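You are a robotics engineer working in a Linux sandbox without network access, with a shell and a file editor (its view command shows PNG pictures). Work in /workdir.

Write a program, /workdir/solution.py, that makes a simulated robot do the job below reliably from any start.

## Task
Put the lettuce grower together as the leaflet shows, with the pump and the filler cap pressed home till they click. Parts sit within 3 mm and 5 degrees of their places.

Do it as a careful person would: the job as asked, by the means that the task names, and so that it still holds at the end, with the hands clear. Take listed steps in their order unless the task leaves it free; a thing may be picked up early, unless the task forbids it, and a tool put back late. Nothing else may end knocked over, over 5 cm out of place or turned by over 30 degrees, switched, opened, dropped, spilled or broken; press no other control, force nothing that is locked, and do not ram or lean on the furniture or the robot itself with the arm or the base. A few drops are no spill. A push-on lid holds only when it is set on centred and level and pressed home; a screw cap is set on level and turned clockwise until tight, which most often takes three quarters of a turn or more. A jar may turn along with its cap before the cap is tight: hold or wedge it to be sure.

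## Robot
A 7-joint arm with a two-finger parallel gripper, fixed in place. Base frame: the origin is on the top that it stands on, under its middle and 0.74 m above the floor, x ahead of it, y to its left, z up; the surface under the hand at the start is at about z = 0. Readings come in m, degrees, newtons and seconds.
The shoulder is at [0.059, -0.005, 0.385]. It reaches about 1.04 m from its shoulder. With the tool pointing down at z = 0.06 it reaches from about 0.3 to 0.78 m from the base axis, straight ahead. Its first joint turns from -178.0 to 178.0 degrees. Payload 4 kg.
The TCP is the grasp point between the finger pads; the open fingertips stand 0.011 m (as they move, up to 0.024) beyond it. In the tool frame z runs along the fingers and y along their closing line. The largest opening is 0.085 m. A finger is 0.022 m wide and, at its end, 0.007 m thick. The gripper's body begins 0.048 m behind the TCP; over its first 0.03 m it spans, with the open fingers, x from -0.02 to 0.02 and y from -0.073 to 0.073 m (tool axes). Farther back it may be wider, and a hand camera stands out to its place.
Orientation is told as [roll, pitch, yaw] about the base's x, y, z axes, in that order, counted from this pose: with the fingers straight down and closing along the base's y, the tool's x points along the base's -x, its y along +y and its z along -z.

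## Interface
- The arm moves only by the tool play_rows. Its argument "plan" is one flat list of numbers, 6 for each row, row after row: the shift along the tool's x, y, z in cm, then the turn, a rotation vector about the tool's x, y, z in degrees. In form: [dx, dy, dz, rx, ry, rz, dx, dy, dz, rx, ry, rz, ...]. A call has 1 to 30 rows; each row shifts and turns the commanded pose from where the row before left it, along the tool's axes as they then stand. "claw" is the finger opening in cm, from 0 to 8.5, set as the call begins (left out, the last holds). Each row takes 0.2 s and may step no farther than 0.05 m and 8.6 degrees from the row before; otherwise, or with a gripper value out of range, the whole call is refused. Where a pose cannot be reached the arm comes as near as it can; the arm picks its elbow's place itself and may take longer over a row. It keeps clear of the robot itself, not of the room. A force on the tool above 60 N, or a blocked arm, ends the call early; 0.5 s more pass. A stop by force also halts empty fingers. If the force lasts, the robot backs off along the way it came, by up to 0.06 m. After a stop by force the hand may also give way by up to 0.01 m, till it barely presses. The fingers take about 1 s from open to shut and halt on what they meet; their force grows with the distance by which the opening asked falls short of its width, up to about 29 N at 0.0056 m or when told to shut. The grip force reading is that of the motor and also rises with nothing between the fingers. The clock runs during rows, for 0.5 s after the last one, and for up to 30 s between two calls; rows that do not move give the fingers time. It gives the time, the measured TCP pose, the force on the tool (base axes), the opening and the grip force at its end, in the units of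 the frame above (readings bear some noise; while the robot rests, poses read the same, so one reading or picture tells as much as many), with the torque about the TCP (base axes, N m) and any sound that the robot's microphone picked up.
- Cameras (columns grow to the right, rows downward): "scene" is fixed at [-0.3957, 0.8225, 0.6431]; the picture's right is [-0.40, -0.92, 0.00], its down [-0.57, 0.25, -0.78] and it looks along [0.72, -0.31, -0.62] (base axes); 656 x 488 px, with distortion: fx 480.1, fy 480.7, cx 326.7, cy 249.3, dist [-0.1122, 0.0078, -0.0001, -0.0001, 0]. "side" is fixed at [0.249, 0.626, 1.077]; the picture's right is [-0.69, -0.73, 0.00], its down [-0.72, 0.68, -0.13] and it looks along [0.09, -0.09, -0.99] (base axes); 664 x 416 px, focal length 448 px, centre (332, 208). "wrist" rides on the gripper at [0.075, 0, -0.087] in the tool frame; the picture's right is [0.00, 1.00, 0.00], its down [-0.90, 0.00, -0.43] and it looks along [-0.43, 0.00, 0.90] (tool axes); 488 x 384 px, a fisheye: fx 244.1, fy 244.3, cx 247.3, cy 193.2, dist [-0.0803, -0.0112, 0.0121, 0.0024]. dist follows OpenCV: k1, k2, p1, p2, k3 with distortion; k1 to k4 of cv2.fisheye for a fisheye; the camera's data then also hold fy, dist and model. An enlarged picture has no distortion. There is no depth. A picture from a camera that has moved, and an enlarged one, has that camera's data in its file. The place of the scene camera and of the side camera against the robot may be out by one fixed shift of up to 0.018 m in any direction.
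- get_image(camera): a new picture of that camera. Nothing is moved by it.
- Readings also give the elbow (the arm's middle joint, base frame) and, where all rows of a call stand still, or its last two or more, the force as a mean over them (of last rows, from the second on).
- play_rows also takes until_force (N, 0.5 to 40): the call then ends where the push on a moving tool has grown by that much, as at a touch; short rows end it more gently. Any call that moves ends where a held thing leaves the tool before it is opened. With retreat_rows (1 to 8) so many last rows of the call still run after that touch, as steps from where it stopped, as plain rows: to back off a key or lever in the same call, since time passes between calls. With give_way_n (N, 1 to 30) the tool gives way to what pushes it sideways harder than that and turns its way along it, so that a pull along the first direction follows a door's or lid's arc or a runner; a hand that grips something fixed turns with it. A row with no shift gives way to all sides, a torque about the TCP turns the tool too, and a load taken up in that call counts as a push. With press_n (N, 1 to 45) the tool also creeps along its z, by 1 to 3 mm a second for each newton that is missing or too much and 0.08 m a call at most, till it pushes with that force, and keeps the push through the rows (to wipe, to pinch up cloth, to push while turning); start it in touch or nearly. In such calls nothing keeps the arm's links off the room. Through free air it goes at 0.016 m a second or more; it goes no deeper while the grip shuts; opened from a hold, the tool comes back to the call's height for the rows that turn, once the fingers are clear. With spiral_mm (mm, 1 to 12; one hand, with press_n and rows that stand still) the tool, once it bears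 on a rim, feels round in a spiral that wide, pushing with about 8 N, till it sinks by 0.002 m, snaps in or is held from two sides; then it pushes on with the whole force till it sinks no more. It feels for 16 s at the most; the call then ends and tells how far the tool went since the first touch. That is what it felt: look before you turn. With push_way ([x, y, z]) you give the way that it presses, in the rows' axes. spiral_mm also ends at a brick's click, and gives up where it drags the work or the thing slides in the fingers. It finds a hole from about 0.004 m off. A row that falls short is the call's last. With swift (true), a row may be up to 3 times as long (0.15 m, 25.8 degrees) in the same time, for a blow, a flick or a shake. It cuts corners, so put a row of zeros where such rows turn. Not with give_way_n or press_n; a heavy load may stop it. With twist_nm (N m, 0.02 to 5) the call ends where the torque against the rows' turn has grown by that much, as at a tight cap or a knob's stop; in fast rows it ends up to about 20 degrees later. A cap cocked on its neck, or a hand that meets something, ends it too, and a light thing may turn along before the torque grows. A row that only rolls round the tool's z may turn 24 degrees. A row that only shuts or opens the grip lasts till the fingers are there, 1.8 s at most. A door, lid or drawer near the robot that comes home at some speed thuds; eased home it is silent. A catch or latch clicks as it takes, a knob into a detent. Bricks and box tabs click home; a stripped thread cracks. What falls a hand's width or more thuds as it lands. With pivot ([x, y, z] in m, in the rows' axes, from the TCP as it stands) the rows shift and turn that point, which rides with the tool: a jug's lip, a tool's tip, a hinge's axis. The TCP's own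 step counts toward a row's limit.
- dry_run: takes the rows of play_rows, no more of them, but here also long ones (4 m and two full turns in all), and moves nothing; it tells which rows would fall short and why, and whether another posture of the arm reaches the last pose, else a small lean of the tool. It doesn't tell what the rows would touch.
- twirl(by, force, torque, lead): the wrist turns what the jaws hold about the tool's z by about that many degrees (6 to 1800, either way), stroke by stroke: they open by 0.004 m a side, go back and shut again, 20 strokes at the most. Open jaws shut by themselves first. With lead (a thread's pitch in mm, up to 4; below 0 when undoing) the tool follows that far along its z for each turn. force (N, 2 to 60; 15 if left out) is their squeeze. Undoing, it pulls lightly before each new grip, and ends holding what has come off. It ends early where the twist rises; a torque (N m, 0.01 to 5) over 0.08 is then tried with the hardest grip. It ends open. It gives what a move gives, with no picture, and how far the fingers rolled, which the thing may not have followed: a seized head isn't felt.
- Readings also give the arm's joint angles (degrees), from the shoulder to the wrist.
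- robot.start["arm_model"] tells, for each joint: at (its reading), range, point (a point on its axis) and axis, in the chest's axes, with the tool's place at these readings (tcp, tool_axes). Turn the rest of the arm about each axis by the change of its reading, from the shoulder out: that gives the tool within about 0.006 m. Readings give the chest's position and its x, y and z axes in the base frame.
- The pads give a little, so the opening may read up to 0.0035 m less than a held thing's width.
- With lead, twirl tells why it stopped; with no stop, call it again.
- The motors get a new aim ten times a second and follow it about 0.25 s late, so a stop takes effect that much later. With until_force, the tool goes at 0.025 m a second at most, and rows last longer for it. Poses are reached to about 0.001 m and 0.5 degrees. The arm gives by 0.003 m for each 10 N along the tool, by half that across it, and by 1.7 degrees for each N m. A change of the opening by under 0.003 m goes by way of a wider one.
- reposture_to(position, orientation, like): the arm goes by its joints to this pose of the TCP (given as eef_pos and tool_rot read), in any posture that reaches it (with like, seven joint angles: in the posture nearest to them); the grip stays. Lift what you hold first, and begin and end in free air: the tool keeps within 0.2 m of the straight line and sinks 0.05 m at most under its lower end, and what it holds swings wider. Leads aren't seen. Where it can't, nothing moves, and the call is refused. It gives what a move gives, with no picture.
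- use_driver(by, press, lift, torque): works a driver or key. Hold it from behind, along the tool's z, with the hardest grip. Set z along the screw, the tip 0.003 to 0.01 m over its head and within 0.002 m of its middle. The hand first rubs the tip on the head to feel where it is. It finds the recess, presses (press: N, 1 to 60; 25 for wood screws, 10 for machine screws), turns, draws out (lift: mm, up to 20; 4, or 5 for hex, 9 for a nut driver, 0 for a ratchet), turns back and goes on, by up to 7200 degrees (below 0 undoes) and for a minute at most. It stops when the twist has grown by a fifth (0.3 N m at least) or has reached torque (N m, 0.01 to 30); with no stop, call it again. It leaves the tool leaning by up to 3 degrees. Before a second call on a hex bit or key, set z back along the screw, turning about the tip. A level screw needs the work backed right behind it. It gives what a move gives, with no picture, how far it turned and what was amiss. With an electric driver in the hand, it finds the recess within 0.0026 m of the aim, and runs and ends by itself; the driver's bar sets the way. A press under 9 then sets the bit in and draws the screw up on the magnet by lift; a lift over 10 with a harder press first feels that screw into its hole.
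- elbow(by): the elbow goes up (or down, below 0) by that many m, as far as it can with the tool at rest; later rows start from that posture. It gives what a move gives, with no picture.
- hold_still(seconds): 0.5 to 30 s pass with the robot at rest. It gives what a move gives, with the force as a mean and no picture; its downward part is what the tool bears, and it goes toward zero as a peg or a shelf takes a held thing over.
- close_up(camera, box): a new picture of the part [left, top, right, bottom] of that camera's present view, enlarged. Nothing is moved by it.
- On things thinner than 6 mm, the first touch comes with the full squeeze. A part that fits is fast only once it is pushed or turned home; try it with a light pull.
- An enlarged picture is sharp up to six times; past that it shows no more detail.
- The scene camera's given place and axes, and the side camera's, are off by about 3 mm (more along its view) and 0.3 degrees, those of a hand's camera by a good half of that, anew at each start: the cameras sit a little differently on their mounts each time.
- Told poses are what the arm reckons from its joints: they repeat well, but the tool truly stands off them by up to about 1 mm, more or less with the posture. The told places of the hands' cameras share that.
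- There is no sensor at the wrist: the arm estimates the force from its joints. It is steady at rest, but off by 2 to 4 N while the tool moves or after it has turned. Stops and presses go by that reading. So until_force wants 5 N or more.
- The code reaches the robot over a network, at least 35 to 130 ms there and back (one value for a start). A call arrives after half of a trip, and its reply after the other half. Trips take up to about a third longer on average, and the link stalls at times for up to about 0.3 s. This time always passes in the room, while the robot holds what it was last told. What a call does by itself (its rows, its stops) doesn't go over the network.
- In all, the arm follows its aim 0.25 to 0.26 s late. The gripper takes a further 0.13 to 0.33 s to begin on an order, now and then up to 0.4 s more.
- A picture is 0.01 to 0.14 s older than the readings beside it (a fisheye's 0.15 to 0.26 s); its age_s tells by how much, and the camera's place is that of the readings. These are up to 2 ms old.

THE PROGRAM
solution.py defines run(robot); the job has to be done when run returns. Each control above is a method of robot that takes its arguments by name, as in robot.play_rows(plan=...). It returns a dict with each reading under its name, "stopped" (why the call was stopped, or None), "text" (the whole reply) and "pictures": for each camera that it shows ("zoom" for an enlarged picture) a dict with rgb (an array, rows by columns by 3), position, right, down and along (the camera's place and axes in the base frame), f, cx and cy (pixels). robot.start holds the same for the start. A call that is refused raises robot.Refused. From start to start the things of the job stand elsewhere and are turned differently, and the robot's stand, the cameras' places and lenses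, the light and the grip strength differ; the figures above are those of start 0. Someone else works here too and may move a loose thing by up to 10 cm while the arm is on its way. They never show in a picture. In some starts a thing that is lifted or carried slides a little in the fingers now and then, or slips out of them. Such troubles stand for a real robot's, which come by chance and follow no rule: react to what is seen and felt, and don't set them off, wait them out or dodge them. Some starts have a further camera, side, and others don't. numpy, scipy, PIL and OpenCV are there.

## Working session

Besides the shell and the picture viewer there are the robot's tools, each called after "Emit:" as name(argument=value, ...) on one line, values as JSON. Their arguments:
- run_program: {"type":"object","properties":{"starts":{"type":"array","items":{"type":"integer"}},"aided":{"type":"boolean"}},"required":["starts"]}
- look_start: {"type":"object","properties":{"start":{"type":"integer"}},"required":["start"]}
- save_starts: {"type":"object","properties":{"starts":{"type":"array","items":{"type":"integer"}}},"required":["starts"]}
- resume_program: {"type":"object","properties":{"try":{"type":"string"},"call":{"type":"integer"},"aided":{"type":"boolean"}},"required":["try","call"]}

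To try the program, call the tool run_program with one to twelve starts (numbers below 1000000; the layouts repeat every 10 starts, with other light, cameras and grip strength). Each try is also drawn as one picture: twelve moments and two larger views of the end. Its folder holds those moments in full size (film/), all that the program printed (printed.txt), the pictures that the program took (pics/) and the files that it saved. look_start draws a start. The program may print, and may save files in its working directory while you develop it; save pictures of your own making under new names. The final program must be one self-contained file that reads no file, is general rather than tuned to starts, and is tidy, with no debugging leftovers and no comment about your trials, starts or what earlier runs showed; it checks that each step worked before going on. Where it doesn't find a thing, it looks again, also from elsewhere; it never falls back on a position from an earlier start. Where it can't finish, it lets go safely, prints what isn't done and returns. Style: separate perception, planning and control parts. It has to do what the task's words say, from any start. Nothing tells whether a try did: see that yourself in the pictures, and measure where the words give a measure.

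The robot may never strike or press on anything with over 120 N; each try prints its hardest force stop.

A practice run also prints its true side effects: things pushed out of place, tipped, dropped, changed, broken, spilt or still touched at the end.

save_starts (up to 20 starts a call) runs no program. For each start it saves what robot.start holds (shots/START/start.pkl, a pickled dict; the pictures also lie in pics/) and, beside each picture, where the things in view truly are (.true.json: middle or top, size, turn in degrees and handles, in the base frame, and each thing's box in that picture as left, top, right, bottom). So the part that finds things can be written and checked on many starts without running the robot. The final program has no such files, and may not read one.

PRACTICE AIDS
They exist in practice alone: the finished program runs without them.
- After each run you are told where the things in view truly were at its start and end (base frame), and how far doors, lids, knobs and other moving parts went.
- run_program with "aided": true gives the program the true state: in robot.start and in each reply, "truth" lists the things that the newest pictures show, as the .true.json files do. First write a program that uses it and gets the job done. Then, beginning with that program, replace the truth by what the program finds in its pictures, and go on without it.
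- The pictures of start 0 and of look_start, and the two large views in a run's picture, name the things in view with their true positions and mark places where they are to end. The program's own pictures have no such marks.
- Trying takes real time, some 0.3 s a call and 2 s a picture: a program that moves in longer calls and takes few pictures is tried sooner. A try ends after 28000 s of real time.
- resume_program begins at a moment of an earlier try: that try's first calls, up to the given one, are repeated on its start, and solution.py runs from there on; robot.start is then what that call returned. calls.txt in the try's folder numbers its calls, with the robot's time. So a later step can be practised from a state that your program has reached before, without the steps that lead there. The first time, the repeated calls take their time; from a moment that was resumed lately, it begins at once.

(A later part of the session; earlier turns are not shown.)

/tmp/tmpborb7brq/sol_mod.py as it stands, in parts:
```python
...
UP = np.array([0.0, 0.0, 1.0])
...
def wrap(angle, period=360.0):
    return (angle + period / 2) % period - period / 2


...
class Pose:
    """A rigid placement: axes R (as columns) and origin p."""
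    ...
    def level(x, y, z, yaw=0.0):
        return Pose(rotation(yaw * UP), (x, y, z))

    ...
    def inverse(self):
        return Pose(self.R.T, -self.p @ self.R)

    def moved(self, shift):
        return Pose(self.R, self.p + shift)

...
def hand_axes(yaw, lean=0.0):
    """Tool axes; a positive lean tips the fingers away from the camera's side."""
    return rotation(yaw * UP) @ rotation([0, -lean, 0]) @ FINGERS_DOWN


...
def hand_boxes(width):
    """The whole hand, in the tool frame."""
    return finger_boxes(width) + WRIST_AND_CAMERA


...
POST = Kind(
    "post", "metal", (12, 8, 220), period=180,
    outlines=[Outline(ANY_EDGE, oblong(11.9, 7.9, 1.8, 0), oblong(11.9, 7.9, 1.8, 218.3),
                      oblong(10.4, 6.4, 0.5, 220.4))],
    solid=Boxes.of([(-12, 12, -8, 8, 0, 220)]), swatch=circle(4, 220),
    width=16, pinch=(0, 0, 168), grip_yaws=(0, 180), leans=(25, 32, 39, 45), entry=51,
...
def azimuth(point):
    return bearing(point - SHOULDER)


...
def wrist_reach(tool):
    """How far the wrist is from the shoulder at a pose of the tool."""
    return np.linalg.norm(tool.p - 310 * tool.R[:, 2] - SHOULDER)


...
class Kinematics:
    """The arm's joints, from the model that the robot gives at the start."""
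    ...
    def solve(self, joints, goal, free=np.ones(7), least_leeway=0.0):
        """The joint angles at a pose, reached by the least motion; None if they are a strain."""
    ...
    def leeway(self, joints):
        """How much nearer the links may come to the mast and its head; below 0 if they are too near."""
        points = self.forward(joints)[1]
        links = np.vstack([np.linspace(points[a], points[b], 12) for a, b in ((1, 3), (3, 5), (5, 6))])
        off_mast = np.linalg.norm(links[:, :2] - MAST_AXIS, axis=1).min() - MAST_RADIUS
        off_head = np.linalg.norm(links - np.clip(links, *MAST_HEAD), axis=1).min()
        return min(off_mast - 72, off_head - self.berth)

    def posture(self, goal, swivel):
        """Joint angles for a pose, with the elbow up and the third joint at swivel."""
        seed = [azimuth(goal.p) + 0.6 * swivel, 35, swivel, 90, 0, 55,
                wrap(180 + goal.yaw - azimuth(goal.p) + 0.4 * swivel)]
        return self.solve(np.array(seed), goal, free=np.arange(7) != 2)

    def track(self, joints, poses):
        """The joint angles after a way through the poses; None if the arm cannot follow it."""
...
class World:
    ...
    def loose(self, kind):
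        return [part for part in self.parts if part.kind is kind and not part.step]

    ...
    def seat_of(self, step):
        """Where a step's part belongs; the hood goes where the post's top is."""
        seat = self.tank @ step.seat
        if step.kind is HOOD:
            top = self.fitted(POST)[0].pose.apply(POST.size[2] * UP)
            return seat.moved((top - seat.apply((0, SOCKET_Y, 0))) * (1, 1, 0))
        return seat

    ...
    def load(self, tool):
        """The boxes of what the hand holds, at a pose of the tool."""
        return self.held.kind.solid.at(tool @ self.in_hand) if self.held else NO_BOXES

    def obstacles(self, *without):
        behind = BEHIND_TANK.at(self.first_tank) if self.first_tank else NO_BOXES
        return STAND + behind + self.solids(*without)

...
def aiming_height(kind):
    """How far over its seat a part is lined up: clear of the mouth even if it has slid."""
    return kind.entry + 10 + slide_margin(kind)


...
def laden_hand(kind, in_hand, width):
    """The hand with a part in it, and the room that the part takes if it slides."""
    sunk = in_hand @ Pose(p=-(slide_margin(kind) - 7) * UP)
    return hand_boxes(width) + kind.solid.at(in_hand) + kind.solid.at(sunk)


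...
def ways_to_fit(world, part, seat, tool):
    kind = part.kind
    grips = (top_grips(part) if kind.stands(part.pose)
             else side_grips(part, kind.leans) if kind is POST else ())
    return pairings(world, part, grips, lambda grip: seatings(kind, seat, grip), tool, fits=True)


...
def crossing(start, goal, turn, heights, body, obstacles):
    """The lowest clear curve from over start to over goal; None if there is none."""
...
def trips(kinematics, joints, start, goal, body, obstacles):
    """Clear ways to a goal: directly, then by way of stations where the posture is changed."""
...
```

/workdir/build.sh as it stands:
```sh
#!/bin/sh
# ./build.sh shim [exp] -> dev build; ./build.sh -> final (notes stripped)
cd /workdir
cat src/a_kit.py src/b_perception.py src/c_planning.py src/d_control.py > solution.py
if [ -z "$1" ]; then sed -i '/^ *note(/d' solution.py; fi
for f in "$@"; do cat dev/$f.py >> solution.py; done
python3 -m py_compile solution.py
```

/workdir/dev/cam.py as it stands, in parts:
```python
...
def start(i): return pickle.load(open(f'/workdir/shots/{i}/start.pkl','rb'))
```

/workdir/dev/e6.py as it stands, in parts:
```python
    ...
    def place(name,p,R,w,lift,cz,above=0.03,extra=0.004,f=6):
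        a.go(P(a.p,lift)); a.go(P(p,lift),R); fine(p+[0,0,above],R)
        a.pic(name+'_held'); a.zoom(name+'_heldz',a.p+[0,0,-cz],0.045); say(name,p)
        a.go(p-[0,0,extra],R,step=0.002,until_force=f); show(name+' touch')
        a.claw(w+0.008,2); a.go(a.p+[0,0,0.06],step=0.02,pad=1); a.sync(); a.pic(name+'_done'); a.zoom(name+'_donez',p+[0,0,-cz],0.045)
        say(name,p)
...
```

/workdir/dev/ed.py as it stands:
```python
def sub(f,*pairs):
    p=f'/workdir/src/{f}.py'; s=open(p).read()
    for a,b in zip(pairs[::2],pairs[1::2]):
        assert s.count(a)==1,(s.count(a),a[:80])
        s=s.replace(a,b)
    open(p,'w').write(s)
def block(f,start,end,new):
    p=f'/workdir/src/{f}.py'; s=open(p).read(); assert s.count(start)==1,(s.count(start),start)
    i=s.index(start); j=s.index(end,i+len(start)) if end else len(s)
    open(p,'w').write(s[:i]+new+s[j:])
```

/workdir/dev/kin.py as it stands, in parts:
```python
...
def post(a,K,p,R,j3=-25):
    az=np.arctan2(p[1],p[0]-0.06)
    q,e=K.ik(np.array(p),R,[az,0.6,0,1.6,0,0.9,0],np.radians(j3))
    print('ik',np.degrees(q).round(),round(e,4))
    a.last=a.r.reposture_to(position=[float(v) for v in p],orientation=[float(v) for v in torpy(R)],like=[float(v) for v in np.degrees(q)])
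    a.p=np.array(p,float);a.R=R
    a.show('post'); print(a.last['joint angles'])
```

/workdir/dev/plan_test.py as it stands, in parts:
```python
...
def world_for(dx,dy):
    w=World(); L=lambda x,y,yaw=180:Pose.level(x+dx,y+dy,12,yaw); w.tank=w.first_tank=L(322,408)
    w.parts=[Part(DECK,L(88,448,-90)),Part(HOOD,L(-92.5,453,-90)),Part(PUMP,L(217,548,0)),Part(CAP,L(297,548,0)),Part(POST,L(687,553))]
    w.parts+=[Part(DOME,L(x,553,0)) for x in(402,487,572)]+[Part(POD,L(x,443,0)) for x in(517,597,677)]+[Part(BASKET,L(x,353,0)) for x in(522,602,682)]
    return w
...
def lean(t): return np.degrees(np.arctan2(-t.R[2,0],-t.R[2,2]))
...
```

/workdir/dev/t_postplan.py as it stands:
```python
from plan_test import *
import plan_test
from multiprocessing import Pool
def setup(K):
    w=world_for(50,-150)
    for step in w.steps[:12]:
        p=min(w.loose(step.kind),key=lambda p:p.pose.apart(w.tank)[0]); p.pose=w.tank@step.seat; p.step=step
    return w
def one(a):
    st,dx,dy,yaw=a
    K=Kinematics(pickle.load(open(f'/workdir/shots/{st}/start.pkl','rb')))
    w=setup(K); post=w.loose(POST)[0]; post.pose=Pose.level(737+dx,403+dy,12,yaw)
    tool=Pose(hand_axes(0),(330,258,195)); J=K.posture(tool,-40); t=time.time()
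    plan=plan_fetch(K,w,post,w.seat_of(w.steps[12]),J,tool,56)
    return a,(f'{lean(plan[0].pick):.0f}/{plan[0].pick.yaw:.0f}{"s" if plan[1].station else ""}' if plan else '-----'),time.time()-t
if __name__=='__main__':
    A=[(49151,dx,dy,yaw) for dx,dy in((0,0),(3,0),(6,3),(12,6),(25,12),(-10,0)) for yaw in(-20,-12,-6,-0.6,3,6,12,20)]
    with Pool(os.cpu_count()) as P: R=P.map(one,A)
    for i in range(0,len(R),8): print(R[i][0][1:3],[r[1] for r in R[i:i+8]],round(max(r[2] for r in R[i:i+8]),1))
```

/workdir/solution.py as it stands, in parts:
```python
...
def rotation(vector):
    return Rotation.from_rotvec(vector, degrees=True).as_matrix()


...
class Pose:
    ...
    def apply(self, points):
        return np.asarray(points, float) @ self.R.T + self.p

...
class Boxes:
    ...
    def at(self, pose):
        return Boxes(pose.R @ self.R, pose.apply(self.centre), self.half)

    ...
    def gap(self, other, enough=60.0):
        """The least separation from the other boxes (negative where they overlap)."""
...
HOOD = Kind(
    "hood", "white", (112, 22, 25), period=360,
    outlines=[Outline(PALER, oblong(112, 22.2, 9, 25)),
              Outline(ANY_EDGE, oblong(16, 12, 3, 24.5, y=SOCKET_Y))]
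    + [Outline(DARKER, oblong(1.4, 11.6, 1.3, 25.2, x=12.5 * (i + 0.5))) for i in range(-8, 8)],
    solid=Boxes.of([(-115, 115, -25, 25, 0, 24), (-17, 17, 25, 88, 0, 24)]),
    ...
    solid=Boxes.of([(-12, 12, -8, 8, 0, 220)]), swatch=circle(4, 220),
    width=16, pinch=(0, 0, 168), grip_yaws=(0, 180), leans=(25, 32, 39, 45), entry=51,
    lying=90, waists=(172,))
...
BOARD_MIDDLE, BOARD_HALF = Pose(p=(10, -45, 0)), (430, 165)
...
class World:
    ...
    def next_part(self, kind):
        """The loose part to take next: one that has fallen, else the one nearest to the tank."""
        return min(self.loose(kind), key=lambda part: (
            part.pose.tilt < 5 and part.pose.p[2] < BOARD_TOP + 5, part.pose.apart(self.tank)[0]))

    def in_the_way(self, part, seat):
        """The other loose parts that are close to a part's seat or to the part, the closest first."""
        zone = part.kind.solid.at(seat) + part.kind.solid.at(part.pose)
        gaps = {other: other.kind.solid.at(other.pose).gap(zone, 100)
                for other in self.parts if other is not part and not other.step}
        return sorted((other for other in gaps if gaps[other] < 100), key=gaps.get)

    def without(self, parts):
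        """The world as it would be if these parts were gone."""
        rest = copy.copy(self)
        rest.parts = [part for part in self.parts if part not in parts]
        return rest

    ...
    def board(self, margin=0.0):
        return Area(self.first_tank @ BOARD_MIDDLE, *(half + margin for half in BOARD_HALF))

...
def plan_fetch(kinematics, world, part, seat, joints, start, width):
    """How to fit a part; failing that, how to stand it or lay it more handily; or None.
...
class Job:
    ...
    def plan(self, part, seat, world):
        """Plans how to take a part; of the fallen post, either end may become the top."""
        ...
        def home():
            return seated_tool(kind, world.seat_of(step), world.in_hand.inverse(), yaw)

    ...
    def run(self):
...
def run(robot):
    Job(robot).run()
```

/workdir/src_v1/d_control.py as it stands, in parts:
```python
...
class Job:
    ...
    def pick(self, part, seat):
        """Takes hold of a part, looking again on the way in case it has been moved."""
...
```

```bash
cd /workdir/dev; cat > t_postwhy2.py <<'EOF'
from t_postplan import *
K=Kinematics(pickle.load(open('/workdir/shots/49151/start.pkl','rb')))
def why(J,poses):
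    last=J
    for pose in itertools.chain(*map(steps_between,poses,poses[1:])):
        prev=last; J=K.solve(last,pose)
        if J is None or np.abs(J-prev).max()>22: return f'fail at {pose.p.round()} yaw {pose.yaw:.0f} wr {wrist_reach(pose):.0f} J {prev.round()} lee {K.leeway(prev):.0f}'
        last=J
    return f'ok {last.round()}'
POST.leans=(25,28,32,39,45)
for dx,dy,yaw in((0,0,-6),):
    w=setup(K); post=w.loose(POST)[0]; post.pose=Pose.level(737+dx,403+dy,12,yaw); seat=w.seat_of(w.steps[12])
    tool=Pose(hand_axes(0),(330,258,195)); J=K.posture(tool,-40)
    for h in ways_to_fit(w,post,seat,tool):
        if abs(h.pick.yaw)>90: continue
        print(f'lean {lean(h.pick):4.0f} yaw {h.pick.yaw:5.0f}>{h.place.yaw:5.0f}')
        hover=h.pick.moved(75*UP); over=h.place.moved(aiming_height(POST)*UP); body=laden_hand(POST,h.grip.pose.inverse(),16)
        for t in list(trips(K,J,tool,hover,hand_boxes(56),w.obstacles()))[:4:1]:
            j=K.track(t.end_joints,[hover,h.pick])
            sw=wrap(azimuth(over.p)-azimuth(h.pick.p)); turn=wrap(j[6]+over.yaw-h.pick.yaw-sw)-j[6]+sw
            poses=crossing(h.pick,over,turn,np.arange(h.pick.p[2],520,12),body,w.obstacles(post))
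            print('    j3',j[2].round(),'turn',round(turn),'z',poses and poses[0].p[2].round(),poses and why(j,[h.pick,*poses,over,h.place]))
EOF
python3 t_postwhy2.py
```

```text
lean   25 yaw    -6>   -0
    j3 -27.0 turn 6 z 358.0 fail at [729. 404. 332.] yaw -6 wr 718 J [ 31.  63. -29.  30.  46.  75. 126.] lee 111
    j3 -17.0 turn 6 z 358.0 fail at [729. 404. 358.] yaw -6 wr 727 J [ 34.  62. -19.  25.  35.  78. 131.] lee 111
    j3 -37.0 turn 6 z 358.0 fail at [729. 404. 332.] yaw -6 wr 718 J [ 30.  64. -39.  29.  55.  77. 124.] lee 111
    j3 4.0 turn 6 z 358.0 fail at [729. 404. 358.] yaw -6 wr 727 J [ 38.  61.   2.  26.  15.  76. 135.] lee 111
lean   28 yaw    -6>   -0
    j3 -26.0 turn 6 z 358.0 ok [ 24.  20. -31. 140.  85.  32.  49.]
    j3 -17.0 turn 6 z 358.0 ok [ 33.  19. -19. 140.  84.  27.  50.]
    j3 -37.0 turn 6 z 358.0 ok [ 12.  25. -47. 140.  86.  40.  48.]
    j3 3.0 turn 6 z 358.0 fail at [363. 183. 222.] yaw -0 wr 265 J [ 53.  12.   5. 139.  63.  22.  73.] lee 21
lean   32 yaw    -6>   -0
    j3 -23.0 turn 6 z 357.0 fail at [361. 183. 221.] yaw -0 wr 249 J [ 25.  16. -33. 141.  82.  35.  50.] lee 74
    j3 -17.0 turn 6 z 357.0 fail at [361. 183. 221.] yaw -0 wr 249 J [ 32.  14. -24. 141.  81.  32.  51.] lee 59
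    j3 -37.0 turn 6 z 357.0 fail at [361. 183. 221.] yaw -0 wr 249 J [ 10.  21. -53. 140.  84.  44.  48.] lee 111
    j3 3.0 turn 6 z 357.0 fail at [361. 183. 250.] yaw -0 wr 262 J [ 54.   7.   1. 139.  64.  28.  71.] lee 17
lean   39 yaw    -6>   -0
    j3 -18.0 turn 6 z 355.0 fail at [359. 183. 277.] yaw -0 wr 249 J [ 32.   6. -30. 140.  73.  38.  57.] lee 33
    j3 -16.0 turn 6 z 355.0 fail at [359. 183. 277.] yaw -0 wr 249 J [ 34.   6. -28. 140.  73.  38.  57.] lee 32
    j3 -36.0 turn 6 z 355.0 fail at [359. 183. 277.] yaw -0 wr 249 J [  6.  11. -60. 140.  76.  45.  54.] lee 67
    j3 3.0 turn 6 z 355.0 fail at [359. 183. 277.] yaw -0 wr 249 J [ 59.   4.  -1. 141.  71.  35.  59.] lee 16
lean   45 yaw    -6>   -0
    j3 -12.0 turn 6 z 354.0 fail at [358. 183. 329.] yaw -0 wr 258 J [ 41.  -1. -24. 139.  68.  44.  62.] lee 22
    j3 -15.0 turn 6 z 354.0 fail at [358. 183. 329.] yaw -0 wr 258 J [ 38.  -1. -28. 139.  68.  44.  62.] lee 22
    j3 -35.0 turn 6 z 354.0 fail at [358. 183. 304.] yaw -0 wr 243 J [ 12.   7. -58. 141.  77.  49.  49.] lee 46
    j3 4.0 turn 6 z 354.0 fail at [358. 183. 329.] yaw -0 wr 258 J [ 63.  -2.  -3. 139.  68.  44.  62.] lee 25
lean   25 yaw    -6>  180
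    j3 -27.0 turn -174 z 358.0 fail at [729. 404. 332.] yaw -6 wr 718 J [ 31.  63. -29.  30.  46.  75. 126.] lee 111
    j3 -17.0 turn -174 z 358.0 fail at [729. 404. 358.] yaw -6 wr 727 J [ 34.  62. -19.  25.  35.  78. 131.] lee 111
    j3 -37.0 turn -174 z 358.0 fail at [729. 404. 332.] yaw -6 wr 718 J [ 30.  64. -39.  29.  55.  77. 124.] lee 111
    j3 4.0 turn -174 z 358.0 fail at [729. 404. 358.] yaw -6 wr 727 J [ 38.  61.   2.  26.  15.  76. 135.] lee 111
lean   28 yaw    -6>  180
    j3 -26.0 turn -174 z 358.0 fail at [581. 307. 358.] yaw -81 wr 714 J [ 39.  60. -18.  26.  41. 108.  66.] lee 110
    j3 -17.0 turn -174 z 358.0 fail at [564. 296. 358.] yaw -89 wr 712 J [ 40.  59.  -8.  27.  31. 110.  61.] lee 109
    j3 -37.0 turn -174 z 358.0 fail at [597. 318. 358.] yaw -72 wr 715 J [ 37.  61. -31.  26.  54. 107.  71.] lee 111
    j3 3.0 turn -174 z 358.0 fail at [564. 296. 358.] yaw -89 wr 712 J [ 45.  58.  15.  28.  13. 108.  66.] lee 107
lean   32 yaw    -6>  180
    j3 -23.0 turn -174 z 357.0 fail at [597. 317. 357.] yaw -72 wr 719 J [ 41.  60. -16.  26.  45. 106.  73.] lee 109
    j3 -17.0 turn -174 z 357.0 fail at [581. 307. 357.] yaw -81 wr 720 J [ 42.  61.  -9.  24.  37. 109.  68.] lee 108
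    j3 -37.0 turn -174 z 357.0 fail at [597. 317. 357.] yaw -72 wr 719 J [ 39.  62. -31.  25.  57. 108.  71.] lee 110
    j3 3.0 turn -174 z 357.0 fail at [581. 307. 357.] yaw -81 wr 720 J [ 47.  60.  13.  25.  19. 107.  73.] lee 106
lean   39 yaw    -6>  180
    j3 -18.0 turn -174 z 355.0 fail at [597. 317. 355.] yaw -72 wr 725 J [ 45.  63. -12.  24.  48. 107.  73.] lee 107
    j3 -16.0 turn -174 z 355.0 fail at [597. 317. 355.] yaw -72 wr 725 J [ 45.  63. -10.  24.  46. 107.  73.] lee 107
    j3 -36.0 turn -174 z 355.0 fail at [613. 328. 355.] yaw -64 wr 719 J [ 41.  62. -31.  29.  65. 105.  75.] lee 109
    j3 3.0 turn -174 z 355.0 fail at [597. 317. 355.] yaw -72 wr 725 J [ 49.  62.  10.  25.  29. 104.  77.] lee 104
lean   45 yaw    -6>  180
    j3 -12.0 turn -174 z 354.0 fail at [612. 328. 354.] yaw -64 wr 721 J [ 47.  62. -10.  30.  52. 101.  76.] lee 106
    j3 -15.0 turn -174 z 354.0 fail at [612. 328. 354.] yaw -64 wr 721 J [ 47.  62. -12.  30.  54. 102.  75.] lee 106
    j3 -35.0 turn -174 z 354.0 fail at [612. 328. 354.] yaw -64 wr 721 J [ 43.  64. -32.  30.  71. 106.  73.] lee 108
    j3 4.0 turn -174 z 354.0 fail at [612. 328. 354.] yaw -64 wr 721 J [51. 61.  6. 31. 38. 98. 79.] lee 101
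```

```bash
cd /workdir/dev; python3 - <<'EOF'
from ed import *
sub('a_kit','leans=(25, 32, 39, 45)','leans=(25, 28, 31, 38, 45)')
EOF
sed -i 's/for dx,dy in((0,0),(3,0),(6,3),(12,6),(25,12),(-10,0))/for dx,dy in((0,0),(6,3),(12,6),(25,12),(-10,0))/' t_postplan.py; time python3 t_postplan.py
cat > t_moved.py <<'EOF'
from plan_test import *
from multiprocessing import Pool
def one(a):
    off,i,seed=a; rng=np.random.default_rng(seed*100+i); w=world_for(*off)
    for step in w.steps[:i]:
        p=w.next_part(step.kind); p.pose=w.tank@step.seat; p.step=step
    step=w.steps[i]; part=w.next_part(step.kind); home=part.pose; k=part.kind
    for _ in range(200):
        d=rng.uniform(20,100); ang=rng.uniform(0,360)
        pose=Pose.level(*(home.p+d*rotation(ang*UP)[:,0]),home.yaw+rng.uniform(-15,15)*bool(k.period))
        m=w.board().frame.inverse().apply(pose.apply(k.middle))
        if k.solid.at(pose).gap(w.obstacles(part))>4 and abs(m[0])<BOARD_HALF[0]-15 and abs(m[1])<BOARD_HALF[1]-15: break
    else: return a,None,'nospot',0
    part.pose=pose; tool=Pose(hand_axes(0),(*w.tank.p[:2],330 if k is HOOD else 215)); J=K.posture(tool,-40); t=time.time()
    seat=w.seat_of(step); plan=plan_fetch(K,w,part,seat,J,tool,56); res='fit' if plan and plan[0].fits else 'restand' if plan else None
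    if not plan:
        others=w.in_the_way(part,seat)
        res='clear' if others and plan_fetch(K,w.without(others),part,seat,J,tool,56) else 'NONE'
    return a,(k.name,(pose.p-home.p)[:2].round(),round(wrap(pose.yaw-home.yaw))),res,time.time()-t
if __name__=='__main__':
    A=[(off,i,s) for off in((0,0),(50,-150)) for i in range(14) for s in range(int(sys.argv[1]))]
    import collections; C=collections.Counter()
    with Pool(2) as P:
        for a,info,res,t in P.imap_unordered(one,A):
            C[res]+=1
            if res!='fit': print(a,info,res,round(t,1),flush=True)
    print(C)
EOF
time timeout 500 python3 t_moved.py 8
```

```text
(0, 0) ['-----', '-----', '28/-6', '25/-1s', '25/3', '25/6', '25/12', '25/20'] 5.6
(6, 3) ['-----', '-----', '-----', '28/-1', '25/3s', '25/6', '25/12', '25/20'] 3.8
(12, 6) ['-----', '-----', '-----', '28/-1', '28/3', '28/6', '25/12', '25/20'] 5.7
(25, 12) ['-----', '-----', '-----', '-----', '-----', '-----', '28/12', '28/20'] 6.3
(-10, 0) ['-----', '28/-12', '25/-6s', '25/-1', '25/3', '25/6', '25/12', '25/20'] 3.6
((0, 0), 12, 0) ('post', array([ 38., -13.]), -9) NONE 0.0
((0, 0), 12, 5) ('post', array([ 33., -10.]), -14) NONE 0.0
((0, 0), 12, 7) ('post', array([33., 37.]), -6) NONE 0.0
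((50, -150), 12, 0) ('post', array([ 38., -13.]), -9) NONE 2.5
((50, -150), 12, 5) ('post', array([ 33., -10.]), -14) NONE 2.0
((50, -150), 12, 7) ('post', array([33., 37.]), -6) NONE 2.3
Counter({'fit': 218, 'NONE': 6})
real	0m31.203s
user	0m56.257s
sys	0m0.151s

real	1m13.920s
user	2m22.661s
sys	0m0.147s
```

```bash
cd /workdir/dev; cat > t_postplanA.py <<'EOF'
from plan_test import *
from multiprocessing import Pool
def one(a):
    dx,dy,yaw=a; w=world_for(0,0)
    for step in w.steps[:12]:
        p=w.next_part(step.kind); p.pose=w.tank@step.seat; p.step=step
    post=w.loose(POST)[0]; post.pose=Pose.level(687+dx,553+dy,12,yaw)
    tool=Pose(hand_axes(0),(280,408,195)); J=K.posture(tool,-40); t=time.time()
    plan=plan_fetch(K,w,post,w.seat_of(w.steps[12]),J,tool,56)
    return a,(f'{lean(plan[0].pick):.0f}/{plan[0].pick.yaw:.0f}{"s" if plan[1].station else ""}' if plan else '-----'),time.time()-t
if __name__=='__main__':
    A=[(dx,dy,yaw) for dx,dy in((0,0),(5,4),(10,8),(20,16),(-10,-8)) for yaw in(-20,-12,-6,-3,0,3,6,12)]
    with Pool(2) as P: R=P.map(one,A)
    for i in range(0,len(R),8): print(R[i][0][:2],[r[1] for r in R[i:i+8]],round(max(r[2] for r in R[i:i+8]),1))
EOF
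python3 t_postplanA.py; sed -i 's/leans=(25, 28, 31, 38, 45)/leans=(25, 32, 39, 45)/' ../src/a_kit.py; echo old; python3 t_postplanA.py;  sed -i 's/leans=(25, 32, 39, 45)/leans=(25, 28, 31, 38, 45)/' ../src/a_kit.py; diff -r ../src ../src_v6
```

```text
(0, 0) ['-----', '-----', '-----', '45/-3', '45/-0', '45/3', '38/6', '38/12'] 1.6
(5, 4) ['-----', '-----', '-----', '-----', '45/-0', '45/3', '38/6', '38/12'] 1.6
(10, 8) ['-----', '-----', '-----', '-----', '45/-0', '45/3', '45/6', '38/12'] 1.0
(20, 16) ['-----', '-----', '-----', '-----', '-----', '45/3', '45/6', '45/12'] 1.0
(-10, -8) ['-----', '-----', '45/-6', '45/-3', '38/-0', '38/3', '38/6', '38/12'] 1.0
old
(0, 0) ['-----', '-----', '-----', '45/-3', '45/-0', '39/3', '39/6', '39/12'] 1.6
(5, 4) ['-----', '-----', '-----', '-----', '45/-0', '45/3', '39/6', '39/12'] 1.6
(10, 8) ['-----', '-----', '-----', '-----', '45/-0', '45/3', '45/6', '39/12'] 1.0
(20, 16) ['-----', '-----', '-----', '-----', '-----', '45/3', '45/6', '39/12'] 0.1
(-10, -8) ['-----', '-----', '45/-6', '45/-3', '39/-0', '39/3', '39/6', '32/12'] 1.0
diff -r ../src/a_kit.py ../src_v6/a_kit.py
333c333
<     width=16, pinch=(0, 0, 168), grip_yaws=(0, 180), leans=(25, 28, 31, 38, 45), entry=51,
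---
>     width=16, pinch=(0, 0, 168), grip_yaws=(0, 180), leans=(25, 32, 39, 45), entry=51,
```

```bash
cd /workdir; sed -i 's/leans=(25, 28, 31, 38, 45)/leans=(25, 28, 32, 39, 45)/' src/a_kit.py; diff -r src src_v6; cat dev/resume.py; echo ----; cat dev/x6.py; echo ----; for r in 061_start35133 061_start39136 060_start75 060_start28125; do echo $r; python3 dev/show.py $r 'verify dome' | tail -2 | cut -c1-60; done
```

```text
diff -r src/a_kit.py src_v6/a_kit.py
333c333
<     width=16, pinch=(0, 0, 168), grip_yaws=(0, 180), leans=(25, 28, 32, 39, 45), entry=51,
---
>     width=16, pinch=(0, 0, 168), grip_yaws=(0, 180), leans=(25, 32, 39, 45), entry=51,

# resume helper: restores the world from the recorded try whose readings match robot.start
def resume(job):
    import glob
    start = job.arm.robot.start
    if start['time_s'] < 1: return
    for run in RESUMED:
        d = pickle.load(open(glob.glob(f'/workdir/runs/{run}*/rec.pkl')[0], 'rb'))
        for n in d['notes']:
            q = [c[2] for c in d['calls'][:n['call']] if 'eef_pos' in c[2]]
            if q and n['tag'].startswith(RESUME_TAG) and np.allclose(q[-1]['joint angles'], start['joint angles'], atol=0.25):
                _restore(job, n['snap']); w = job.world; w.surveyed = True
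                for p in w.parts: p.clicked = True
                print('resumed', run, n['call']); return
    raise RuntimeError('no snapshot')
RESUMED = ['048_start69', '048_start65', '048_start70']; RESUME_TAG = ('refind',)
----

RESUMED = ['061_start37135']; RESUME_TAG = ('mishap',)
def experiment(job):
    resume(job)
    job.world.steps[:] = job.world.steps[:3]
    job.run()
----
061_start35133
 263 verify dome       s0.91 f0.84 v1.00 at [469.6 258.1  97
calls 322 time 535.0
061_start39136
 333 verify dome       s0.85 f0.71 v1.00 at [471.  258.4  97
calls 392 time 667.9
060_start75
 295 verify dome       s0.83 f0.65 v1.00 at [469.5 258.6  97
calls 354 time 590.5
060_start28125
 268 verify dome       s0.86 f0.68 v1.00 at [468.6 255.9  97
calls 326 time 547.1
```

```bash
cd /workdir; cat > dev/x7.py <<'EOF'

def experiment(job):
    POST.leans = (28,)
    job.run()
EOF
./build.sh shim x7
```

```text
(no output)
```

Emit:
run_program(starts=[49151,30127,41143,44146], aided=true)

```text
start 49151: the program ran to its end; ended at 693 s after 396 calls; force stops 0; side effects: none; picture: runs/067_start49151/film.png
truly, at the start (base frame, m): grow deck middle [0.138, 0.298, 0.027], turned -90.0 degrees; net basket middle [0.572, 0.203, 0.04], turned -180.0 degrees; seed pod middle [0.567, 0.293, 0.043], turned -180.0 degrees; clear dome middle [0.452, 0.403, 0.031], turned -180.0 degrees; net basket middle [0.652, 0.203, 0.04], turned -180.0 degrees; seed pod middle [0.647, 0.293, 0.043], turned -180.0 degrees; clear dome middle [0.537, 0.403, 0.031], turned -180.0 degrees; net basket middle [0.732, 0.203, 0.04], turned -180.0 degrees; seed pod middle [0.727, 0.293, 0.043], turned -180.0 degrees; clear dome middle [0.622, 0.403, 0.031], turned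 -180.0 degrees; lamp post middle [0.737, 0.403, 0.122], turned -180.0 degrees; lamp hood middle [-0.012, 0.303, 0.024], turned -90.0 degrees; water pump middle [0.267, 0.398, 0.036], turned -180.0 degrees; filler cap middle [0.347, 0.398, 0.02], turned -180.0 degrees; grower leaflet middle [0.454, -0.032, 0.133], turned 166.0 degrees; grower tank middle [0.372, 0.245, 0.051], turned -180.0 degrees
truly, at the end (base frame, m): grow deck middle [0.372, 0.259, 0.097], turned -180.0 degrees; net basket middle [0.33, 0.258, 0.082], turned 180.0 degrees; seed pod middle [0.33, 0.258, 0.089], turned 179.0 degrees; clear dome middle [0.33, 0.258, 0.116], turned 172.0 degrees; net basket middle [0.4, 0.259, 0.082], turned -180.0 degrees; seed pod middle [0.4, 0.257, 0.089], turned -180.0 degrees; clear dome middle [0.4, 0.258, 0.116], turned -180.0 degrees; net basket middle [0.471, 0.259, 0.082], turned -179.0 degrees; seed pod middle [0.47, 0.259, 0.089], turned -179.0 degrees; clear dome middle [0.472, 0.259, 0.116], turned -173.0 degrees; lamp post middle [0.372, 0.184, 0.142], turned -180.0 degrees; lamp hood middle [0.371, 0.229, 0.242], turned -180.0 degrees; water pump middle [0.274, 0.258, 0.044], turned 66.0 degrees; filler cap middle [0.267, 0.258, 0.102], turned -180.0 degrees; grower tank middle [0.372, 0.245, 0.051], turned -180.0 degrees; grower board middle [0.362, 0.303, 0.019], turned -180.0 degrees
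29 Setback with the pump: the pump has left the fingers
The grower is put together.

start 30127: the program ran to its end; ended at 2099 s after 959 calls; force stops 0; side effects: none; picture: runs/067_start30127/film.png
truly, at the start (base frame, m): grow deck middle [0.138, 0.298, 0.027], turned -90.0 degrees; net basket middle [0.572, 0.203, 0.04], turned -180.0 degrees; seed pod middle [0.567, 0.293, 0.043], turned -180.0 degrees; clear dome middle [0.452, 0.403, 0.031], turned -180.0 degrees; net basket middle [0.652, 0.203, 0.04], turned -180.0 degrees; seed pod middle [0.647, 0.293, 0.043], turned -180.0 degrees; clear dome middle [0.537, 0.403, 0.031], turned -180.0 degrees; net basket middle [0.732, 0.203, 0.04], turned -180.0 degrees; seed pod middle [0.727, 0.293, 0.043], turned -180.0 degrees; clear dome middle [0.622, 0.403, 0.031], turned -180.0 degrees; lamp post middle [0.737, 0.403, 0.122], turned -180.0 degrees; lamp hood middle [-0.012, 0.303, 0.024], turned -90.0 degrees; water pump middle [0.267, 0.398, 0.036], turned -180.0 degrees; filler cap middle [0.347, 0.398, 0.02], turned -180.0 degrees; grower tank middle [0.372, 0.245, 0.051], turned -180.0 degrees; grower board middle [0.362, 0.303, 0.019], turned -180.0 degrees
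truly, at the end (base frame, m): grow deck middle [0.372, 0.258, 0.097], turned -180.0 degrees; net basket middle [0.329, 0.257, 0.082], turned -180.0 degrees; seed pod middle [0.329, 0.258, 0.089], turned 180.0 degrees; clear dome middle [0.33, 0.258, 0.116], turned 180.0 degrees; net basket middle [0.4, 0.257, 0.082], turned -173.0 degrees; seed pod middle [0.399, 0.257, 0.089], turned -180.0 degrees; clear dome middle [0.355, 0.409, 0.035], turned 90.0 degrees; net basket middle [0.47, 0.258, 0.082], turned -172.0 degrees; seed pod middle [0.471, 0.259, 0.089], turned 180.0 degrees; clear dome middle [0.622, 0.404, 0.031], turned -180.0 degrees; lamp post middle [0.737, 0.403, 0.122], turned -180.0 degrees; lamp hood middle [-0.012, 0.303, 0.024], turned -90.0 degrees; water pump middle [0.274, 0.258, 0.044], turned -178.0 degrees; filler cap middle [0.267, 0.258, 0.102], turned 180.0 degrees; grower tank middle [0.372, 0.245, 0.051], turned -180.0 degrees; grower board middle [0.362, 0.303, 0.019], turned -180.0 degrees
239 Setback with the dome: the dome has left the fingers
406 Setback with the dome: the dome cannot be taken the right way up
572 Setback with the dome: the dome cannot be taken the right way up
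613 Setback with the dome: the dome is not where it was
779 Setback with the dome: the dome cannot be taken the right way up
820 Setback with the dome: the dome is not where it was
955 Setback with the dome: the dome is not where it was
Not fitted: dome, dome, post, hood

start 41143: the program ran to its end; ended at 550 s after 321 calls; force stops 0; side effects: none; picture: runs/067_start41143/film.png
truly, at the start (base frame, m): grow deck middle [0.138, 0.298, 0.027], turned -90.0 degrees; net basket middle [0.572, 0.203, 0.04], turned -180.0 degrees; seed pod middle [0.567, 0.293, 0.043], turned -180.0 degrees; clear dome middle [0.452, 0.403, 0.031], turned -180.0 degrees; net basket middle [0.652, 0.203, 0.04], turned -180.0 degrees; seed pod middle [0.647, 0.293, 0.043], turned -180.0 degrees; clear dome middle [0.537, 0.403, 0.031], turned -180.0 degrees; net basket middle [0.732, 0.203, 0.04], turned -180.0 degrees; seed pod middle [0.727, 0.293, 0.043], turned -180.0 degrees; clear dome middle [0.622, 0.403, 0.031], turned -180.0 degrees; lamp post middle [0.737, 0.403, 0.122], turned -180.0 degrees; lamp hood middle [-0.012, 0.303, 0.024], turned -90.0 degrees; water pump middle [0.267, 0.398, 0.036], turned -180.0 degrees; filler cap middle [0.347, 0.398, 0.02], turned -180.0 degrees; grower tank middle [0.372, 0.245, 0.051], turned -180.0 degrees; grower board middle [0.362, 0.303, 0.019], turned -180.0 degrees
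truly, at the end (base frame, m): grow deck middle [0.372, 0.259, 0.097], turned 180.0 degrees; net basket middle [0.331, 0.259, 0.082], turned 180.0 degrees; seed pod middle [0.33, 0.258, 0.089], turned 180.0 degrees; clear dome middle [0.331, 0.259, 0.116], turned 180.0 degrees; net basket middle [0.401, 0.259, 0.082], turned 180.0 degrees; seed pod middle [0.402, 0.258, 0.089], turned 179.0 degrees; clear dome middle [0.401, 0.259, 0.116], turned 180.0 degrees; net basket middle [0.471, 0.258, 0.082], turned 180.0 degrees; seed pod middle [0.47, 0.258, 0.089], turned -180.0 degrees; clear dome middle [0.47, 0.259, 0.116], turned 180.0 degrees; lamp post middle [0.372, 0.184, 0.142], turned -180.0 degrees; lamp hood middle [0.372, 0.229, 0.242], turned -180.0 degrees; water pump middle [0.274, 0.258, 0.044], turned -180.0 degrees; filler cap middle [0.267, 0.259, 0.102], turned 179.0 degrees; grower tank middle [0.372, 0.245, 0.051], turned -180.0 degrees; grower board middle [0.362, 0.303, 0.019], turned -180.0 degrees
The grower is put together.

start 44146: the program ran to its end; ended at 590 s after 359 calls; force stops 0; side effects: none; picture: runs/067_start44146/film.png
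truly, at the start (base frame, m): grow deck middle [0.138, 0.298, 0.027], turned -90.0 degrees; net basket middle [0.572, 0.203, 0.04], turned -180.0 degrees; seed pod middle [0.567, 0.293, 0.043], turned -180.0 degrees; clear dome middle [0.452, 0.403, 0.031], turned -180.0 degrees; net basket middle [0.652, 0.203, 0.04], turned -180.0 degrees; seed pod middle [0.647, 0.293, 0.043], turned -180.0 degrees; clear dome middle [0.537, 0.403, 0.031], turned -180.0 degrees; net basket middle [0.732, 0.203, 0.04], turned -180.0 degrees; seed pod middle [0.727, 0.293, 0.043], turned -180.0 degrees; clear dome middle [0.622, 0.403, 0.031], turned -180.0 degrees; lamp post middle [0.737, 0.403, 0.122], turned -180.0 degrees; lamp hood middle [-0.011, 0.303, 0.024], turned -90.0 degrees; water pump middle [0.267, 0.398, 0.036], turned -180.0 degrees; filler cap middle [0.347, 0.398, 0.02], turned -180.0 degrees; grower tank middle [0.372, 0.245, 0.051], turned -180.0 degrees; grower board middle [0.362, 0.303, 0.019], turned -180.0 degrees
truly, at the end (base frame, m): grow deck middle [0.372, 0.258, 0.097], turned -180.0 degrees; net basket middle [0.33, 0.258, 0.082], turned 180.0 degrees; seed pod middle [0.331, 0.257, 0.089], turned -180.0 degrees; clear dome middle [0.331, 0.258, 0.116], turned 180.0 degrees; net basket middle [0.401, 0.257, 0.082], turned -180.0 degrees; seed pod middle [0.4, 0.257, 0.089], turned 180.0 degrees; clear dome middle [0.401, 0.258, 0.116], turned 176.0 degrees; net basket middle [0.471, 0.258, 0.082], turned 165.0 degrees; seed pod middle [0.47, 0.258, 0.089], turned -180.0 degrees; clear dome middle [0.471, 0.258, 0.116], turned -180.0 degrees; lamp post middle [0.373, 0.184, 0.142], turned -180.0 degrees; lamp hood middle [0.373, 0.229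, 0.242], turned -180.0 degrees; water pump middle [0.274, 0.258, 0.044], turned -172.0 degrees; filler cap middle [0.267, 0.258, 0.102], turned -179.0 degrees; grower tank middle [0.372, 0.245, 0.051], turned -180.0 degrees; grower board middle [0.362, 0.303, 0.019], turned -180.0 degrees
135 Setback with the basket: the basket has left the fingers
The grower is put together.
```

```bash
cd /workdir; cp final_v6.py solution.py; cd dev; python3 show.py 067_start30127 '^(2[3-9][0-9]|3[0-9][0-9]|4[0-4][0-9]) ' | grep -v "base deck\|stock" | cut -c1-150; grep -n "def way_up" -A32 ../src/b_perception.py; grep -n "^DOME" -A10 ../src/a_kit.py
```

```text
 231 refind dome       s0.90 f0.87 v1.00 err [-1.5 -0.1  0. ] y0.0 tilt 0.0/0
 237 between dome      s0.79 f0.70 v1.00 err [-1.4  0.7  0. ] y0.0 tilt 0.0/0
 239 event: play_rows heard=thud stopped=stopped in row 13: the held thing left the tool; the commanded pose is now the measured one w=0.0 at=[0.4296,
 239 mishap: the dome has left the fingers
 250 verify dome       s0.36 f0.14 v1.00 err [69.1 -0.8 -4. ] y0.0 tilt 1.9/0 d [ 0.1 -0.6 -4. ]
 250 free dome         s0.29 f0.16 v1.00 err [ 67.3  -9.7 -18.1] y0.0 tilt 3.8/0 d [ -3.3 -10.1 -18.1]
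 254 guess dome        s0.89 f0.51 v0.36 err [-361.2  -14.5  -80.2] y0.0 tilt 90.0/0
 261 found dome        s0.30 f0.20 v0.53 err [-361.   -12.3  -80.2] y0.0 tilt 90.0/0
 261 guess dome        s0.62 f0.61 v0.90 err [ 0.5 -1.1 -0.9] y0.0 tilt 180.0/180
 265 found dome        s0.87 f0.83 v0.93 err [-0.6 -0.9 -0.9] y0.0 tilt 180.0/180
 269 verify dome       s0.94 f0.86 v1.00 err [-0.2 -0.1  0.3] y0.0 tilt 0.3/0 d [-0.1  0.2  0.3]
 269 free dome         s0.94 f0.86 v1.00 err [-0.2 -0.1  0.3] y0.0 tilt 0.3/0 d [-0.1  0.2  0.3]
 273 refind dome       s0.85 f0.82 v1.00 err [-1.1 -0.  -0.9] y0.0 tilt 180.0/180
 277 between dome      s0.77 f0.67 v1.00 err [-1.3  0.5 -0.9] y0.0 tilt 180.0/180
 283 set down: -0.6 [-0.9, -0.1, -0.5]
 290 found dome        s0.60 f0.35 v1.00 err [ 0.3  1.1 -0.2] y0.0 tilt 90.0/90
 294 refind dome       s0.57 f0.36 v1.00 err [ 0.9  1.5 -0.2] y0.0 tilt 90.0/90
 300 between dome      s0.54 f0.37 v1.00 err [ 0.5  4.2 -0.2] y0.0 tilt 90.0/90
 307 set down: 3.3 [-1.8, 0.0, 0.5]
 316 found dome        s0.83 f0.81 v1.00 err [-1.2 -0.5 -0.9] y0.0 tilt 180.0/180
 323 refind dome       s0.78 f0.70 v1.00 err [-0.   1.7 -0.9] y0.0 tilt 180.0/180
 329 between dome      s0.70 f0.67 v1.00 err [-0.4  1.3 -0.9] y0.0 tilt 180.0/180
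 335 set down: -0.2 [-1.0, -0.7, 1.5]
 344 found dome        s0.64 f0.39 v1.00 err [ 0.1 -0.4 -0.2] y0.0 tilt 90.0/90
 351 refind dome       s0.55 f0.35 v1.00 err [ 0.9 -0.2 -0.2] y0.0 tilt 90.0/90
 357 between dome      s0.40 f0.38 v1.00 err [ 4.4  1.3 -0.2] y0.0 tilt 90.0/90
 357 descent: None
 362 refind dome       s0.55 f0.37 v1.00 err [ 1.3 -0.4 -0.2] y0.0 tilt 90.0/90
 373 set down: 1.9 [-0.2, 0.3, 1.2]
 380 found dome        s0.86 f0.79 v1.00 err [-0.8 -0.9 -0.9] y0.0 tilt 180.0/180
 387 refind dome       s0.77 f0.72 v1.00 err [-0.2  1.4 -0.9] y0.0 tilt 180.0/180
 393 between dome      s0.71 f0.66 v1.00 err [ 0.4  1.2 -0.9] y0.0 tilt 180.0/180
 399 set down: -0.4 [1.2, 0.0, 0.5]
 406 found dome        s0.65 f0.40 v1.00 err [ 1.1 -0.6 -0.2] y0.0 tilt 90.0/90
 406 mishap: the dome cannot be taken the right way up
 412 guess dome        s0.49 f0.36 v1.00 err [ 3.8  1.  -0.2] y0.0 tilt 90.0/90
 416 found dome        s0.65 f0.37 v1.00 err [ 1.1 -0.  -0.2] y0.0 tilt 90.0/90
 416 guess dome        s0.60 f0.32 v0.53 err [-363.1   93.3  -80.2] y0.0 tilt 90.0/0
 420 found dome        s0.35 f0.28 v0.33 err [-391.7  -37.8   -5.9] y0.0 tilt 180.0/90
 420 guess dome        s0.64 f0.55 v0.41 err [-364.   -14.7  -80.2] y0.0 tilt 90.0/0
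 425 found dome        s0.27 f0.19 v0.51 err [-336.7    7.2  -80.2] y0.0 tilt 90.0/0
 432 refind dome       s0.55 f0.38 v1.00 err [ 0.1 -0.7 -0.2] y0.0 tilt 90.0/90
 438 between dome      s0.54 f0.41 v1.00 err [ 0.5 -0.3 -0.2] y0.0 tilt 90.0/90
 444 set down: 1.7 [0.1, 0.4, 1.0]
calls 958 time 2098.9
582:def way_up(kind, pose, view):
583-    """Settles which way up a hollow part stands, by whether the inner edge of its mouth shows."""
584-    upright, inverted = sorted((pose, kind.flipped(pose)), key=lambda either: either.tilt)
585-    mouth = fit([kind.mouth], inverted, [view], play=(1, 1, 0, 0, 0, 0))
586-    note("mouth " + kind.name, mouth, [view], [kind.mouth])
587-    return inverted if mouth.support > 0.55 else upright
369:DOME = Kind(
370-    "dome", "milky", (23.6, 23.6, 37.2),
371-    outlines=[Outline(PALER, circle(22, 37.1)),
372-              Outline(ANY_EDGE, circle(23.6, 0), circle(23.8, 31.5), circle(22, 37.1))],
373-    solid=Boxes.of([(-24, 24, -24, 24, 0, 37)]), swatch=circle(15, 37),
374-    width=48, pinch=(0, 0, 15.5), entry=12, lying=90, waists=(18.5,))
375-
376-KIT = {TANK: 1, PUMP: 1, DECK: 1, CAP: 1, BASKET: 3, POD: 3, DOME: 3, POST: 1, HOOD: 1}
377-
378-# The board's middle and half size, and its body, in the frame of the tank as it stands at first.
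379-BOARD_MIDDLE, BOARD_HALF = Pose(p=(10, -45, 0)), (430, 165)
```

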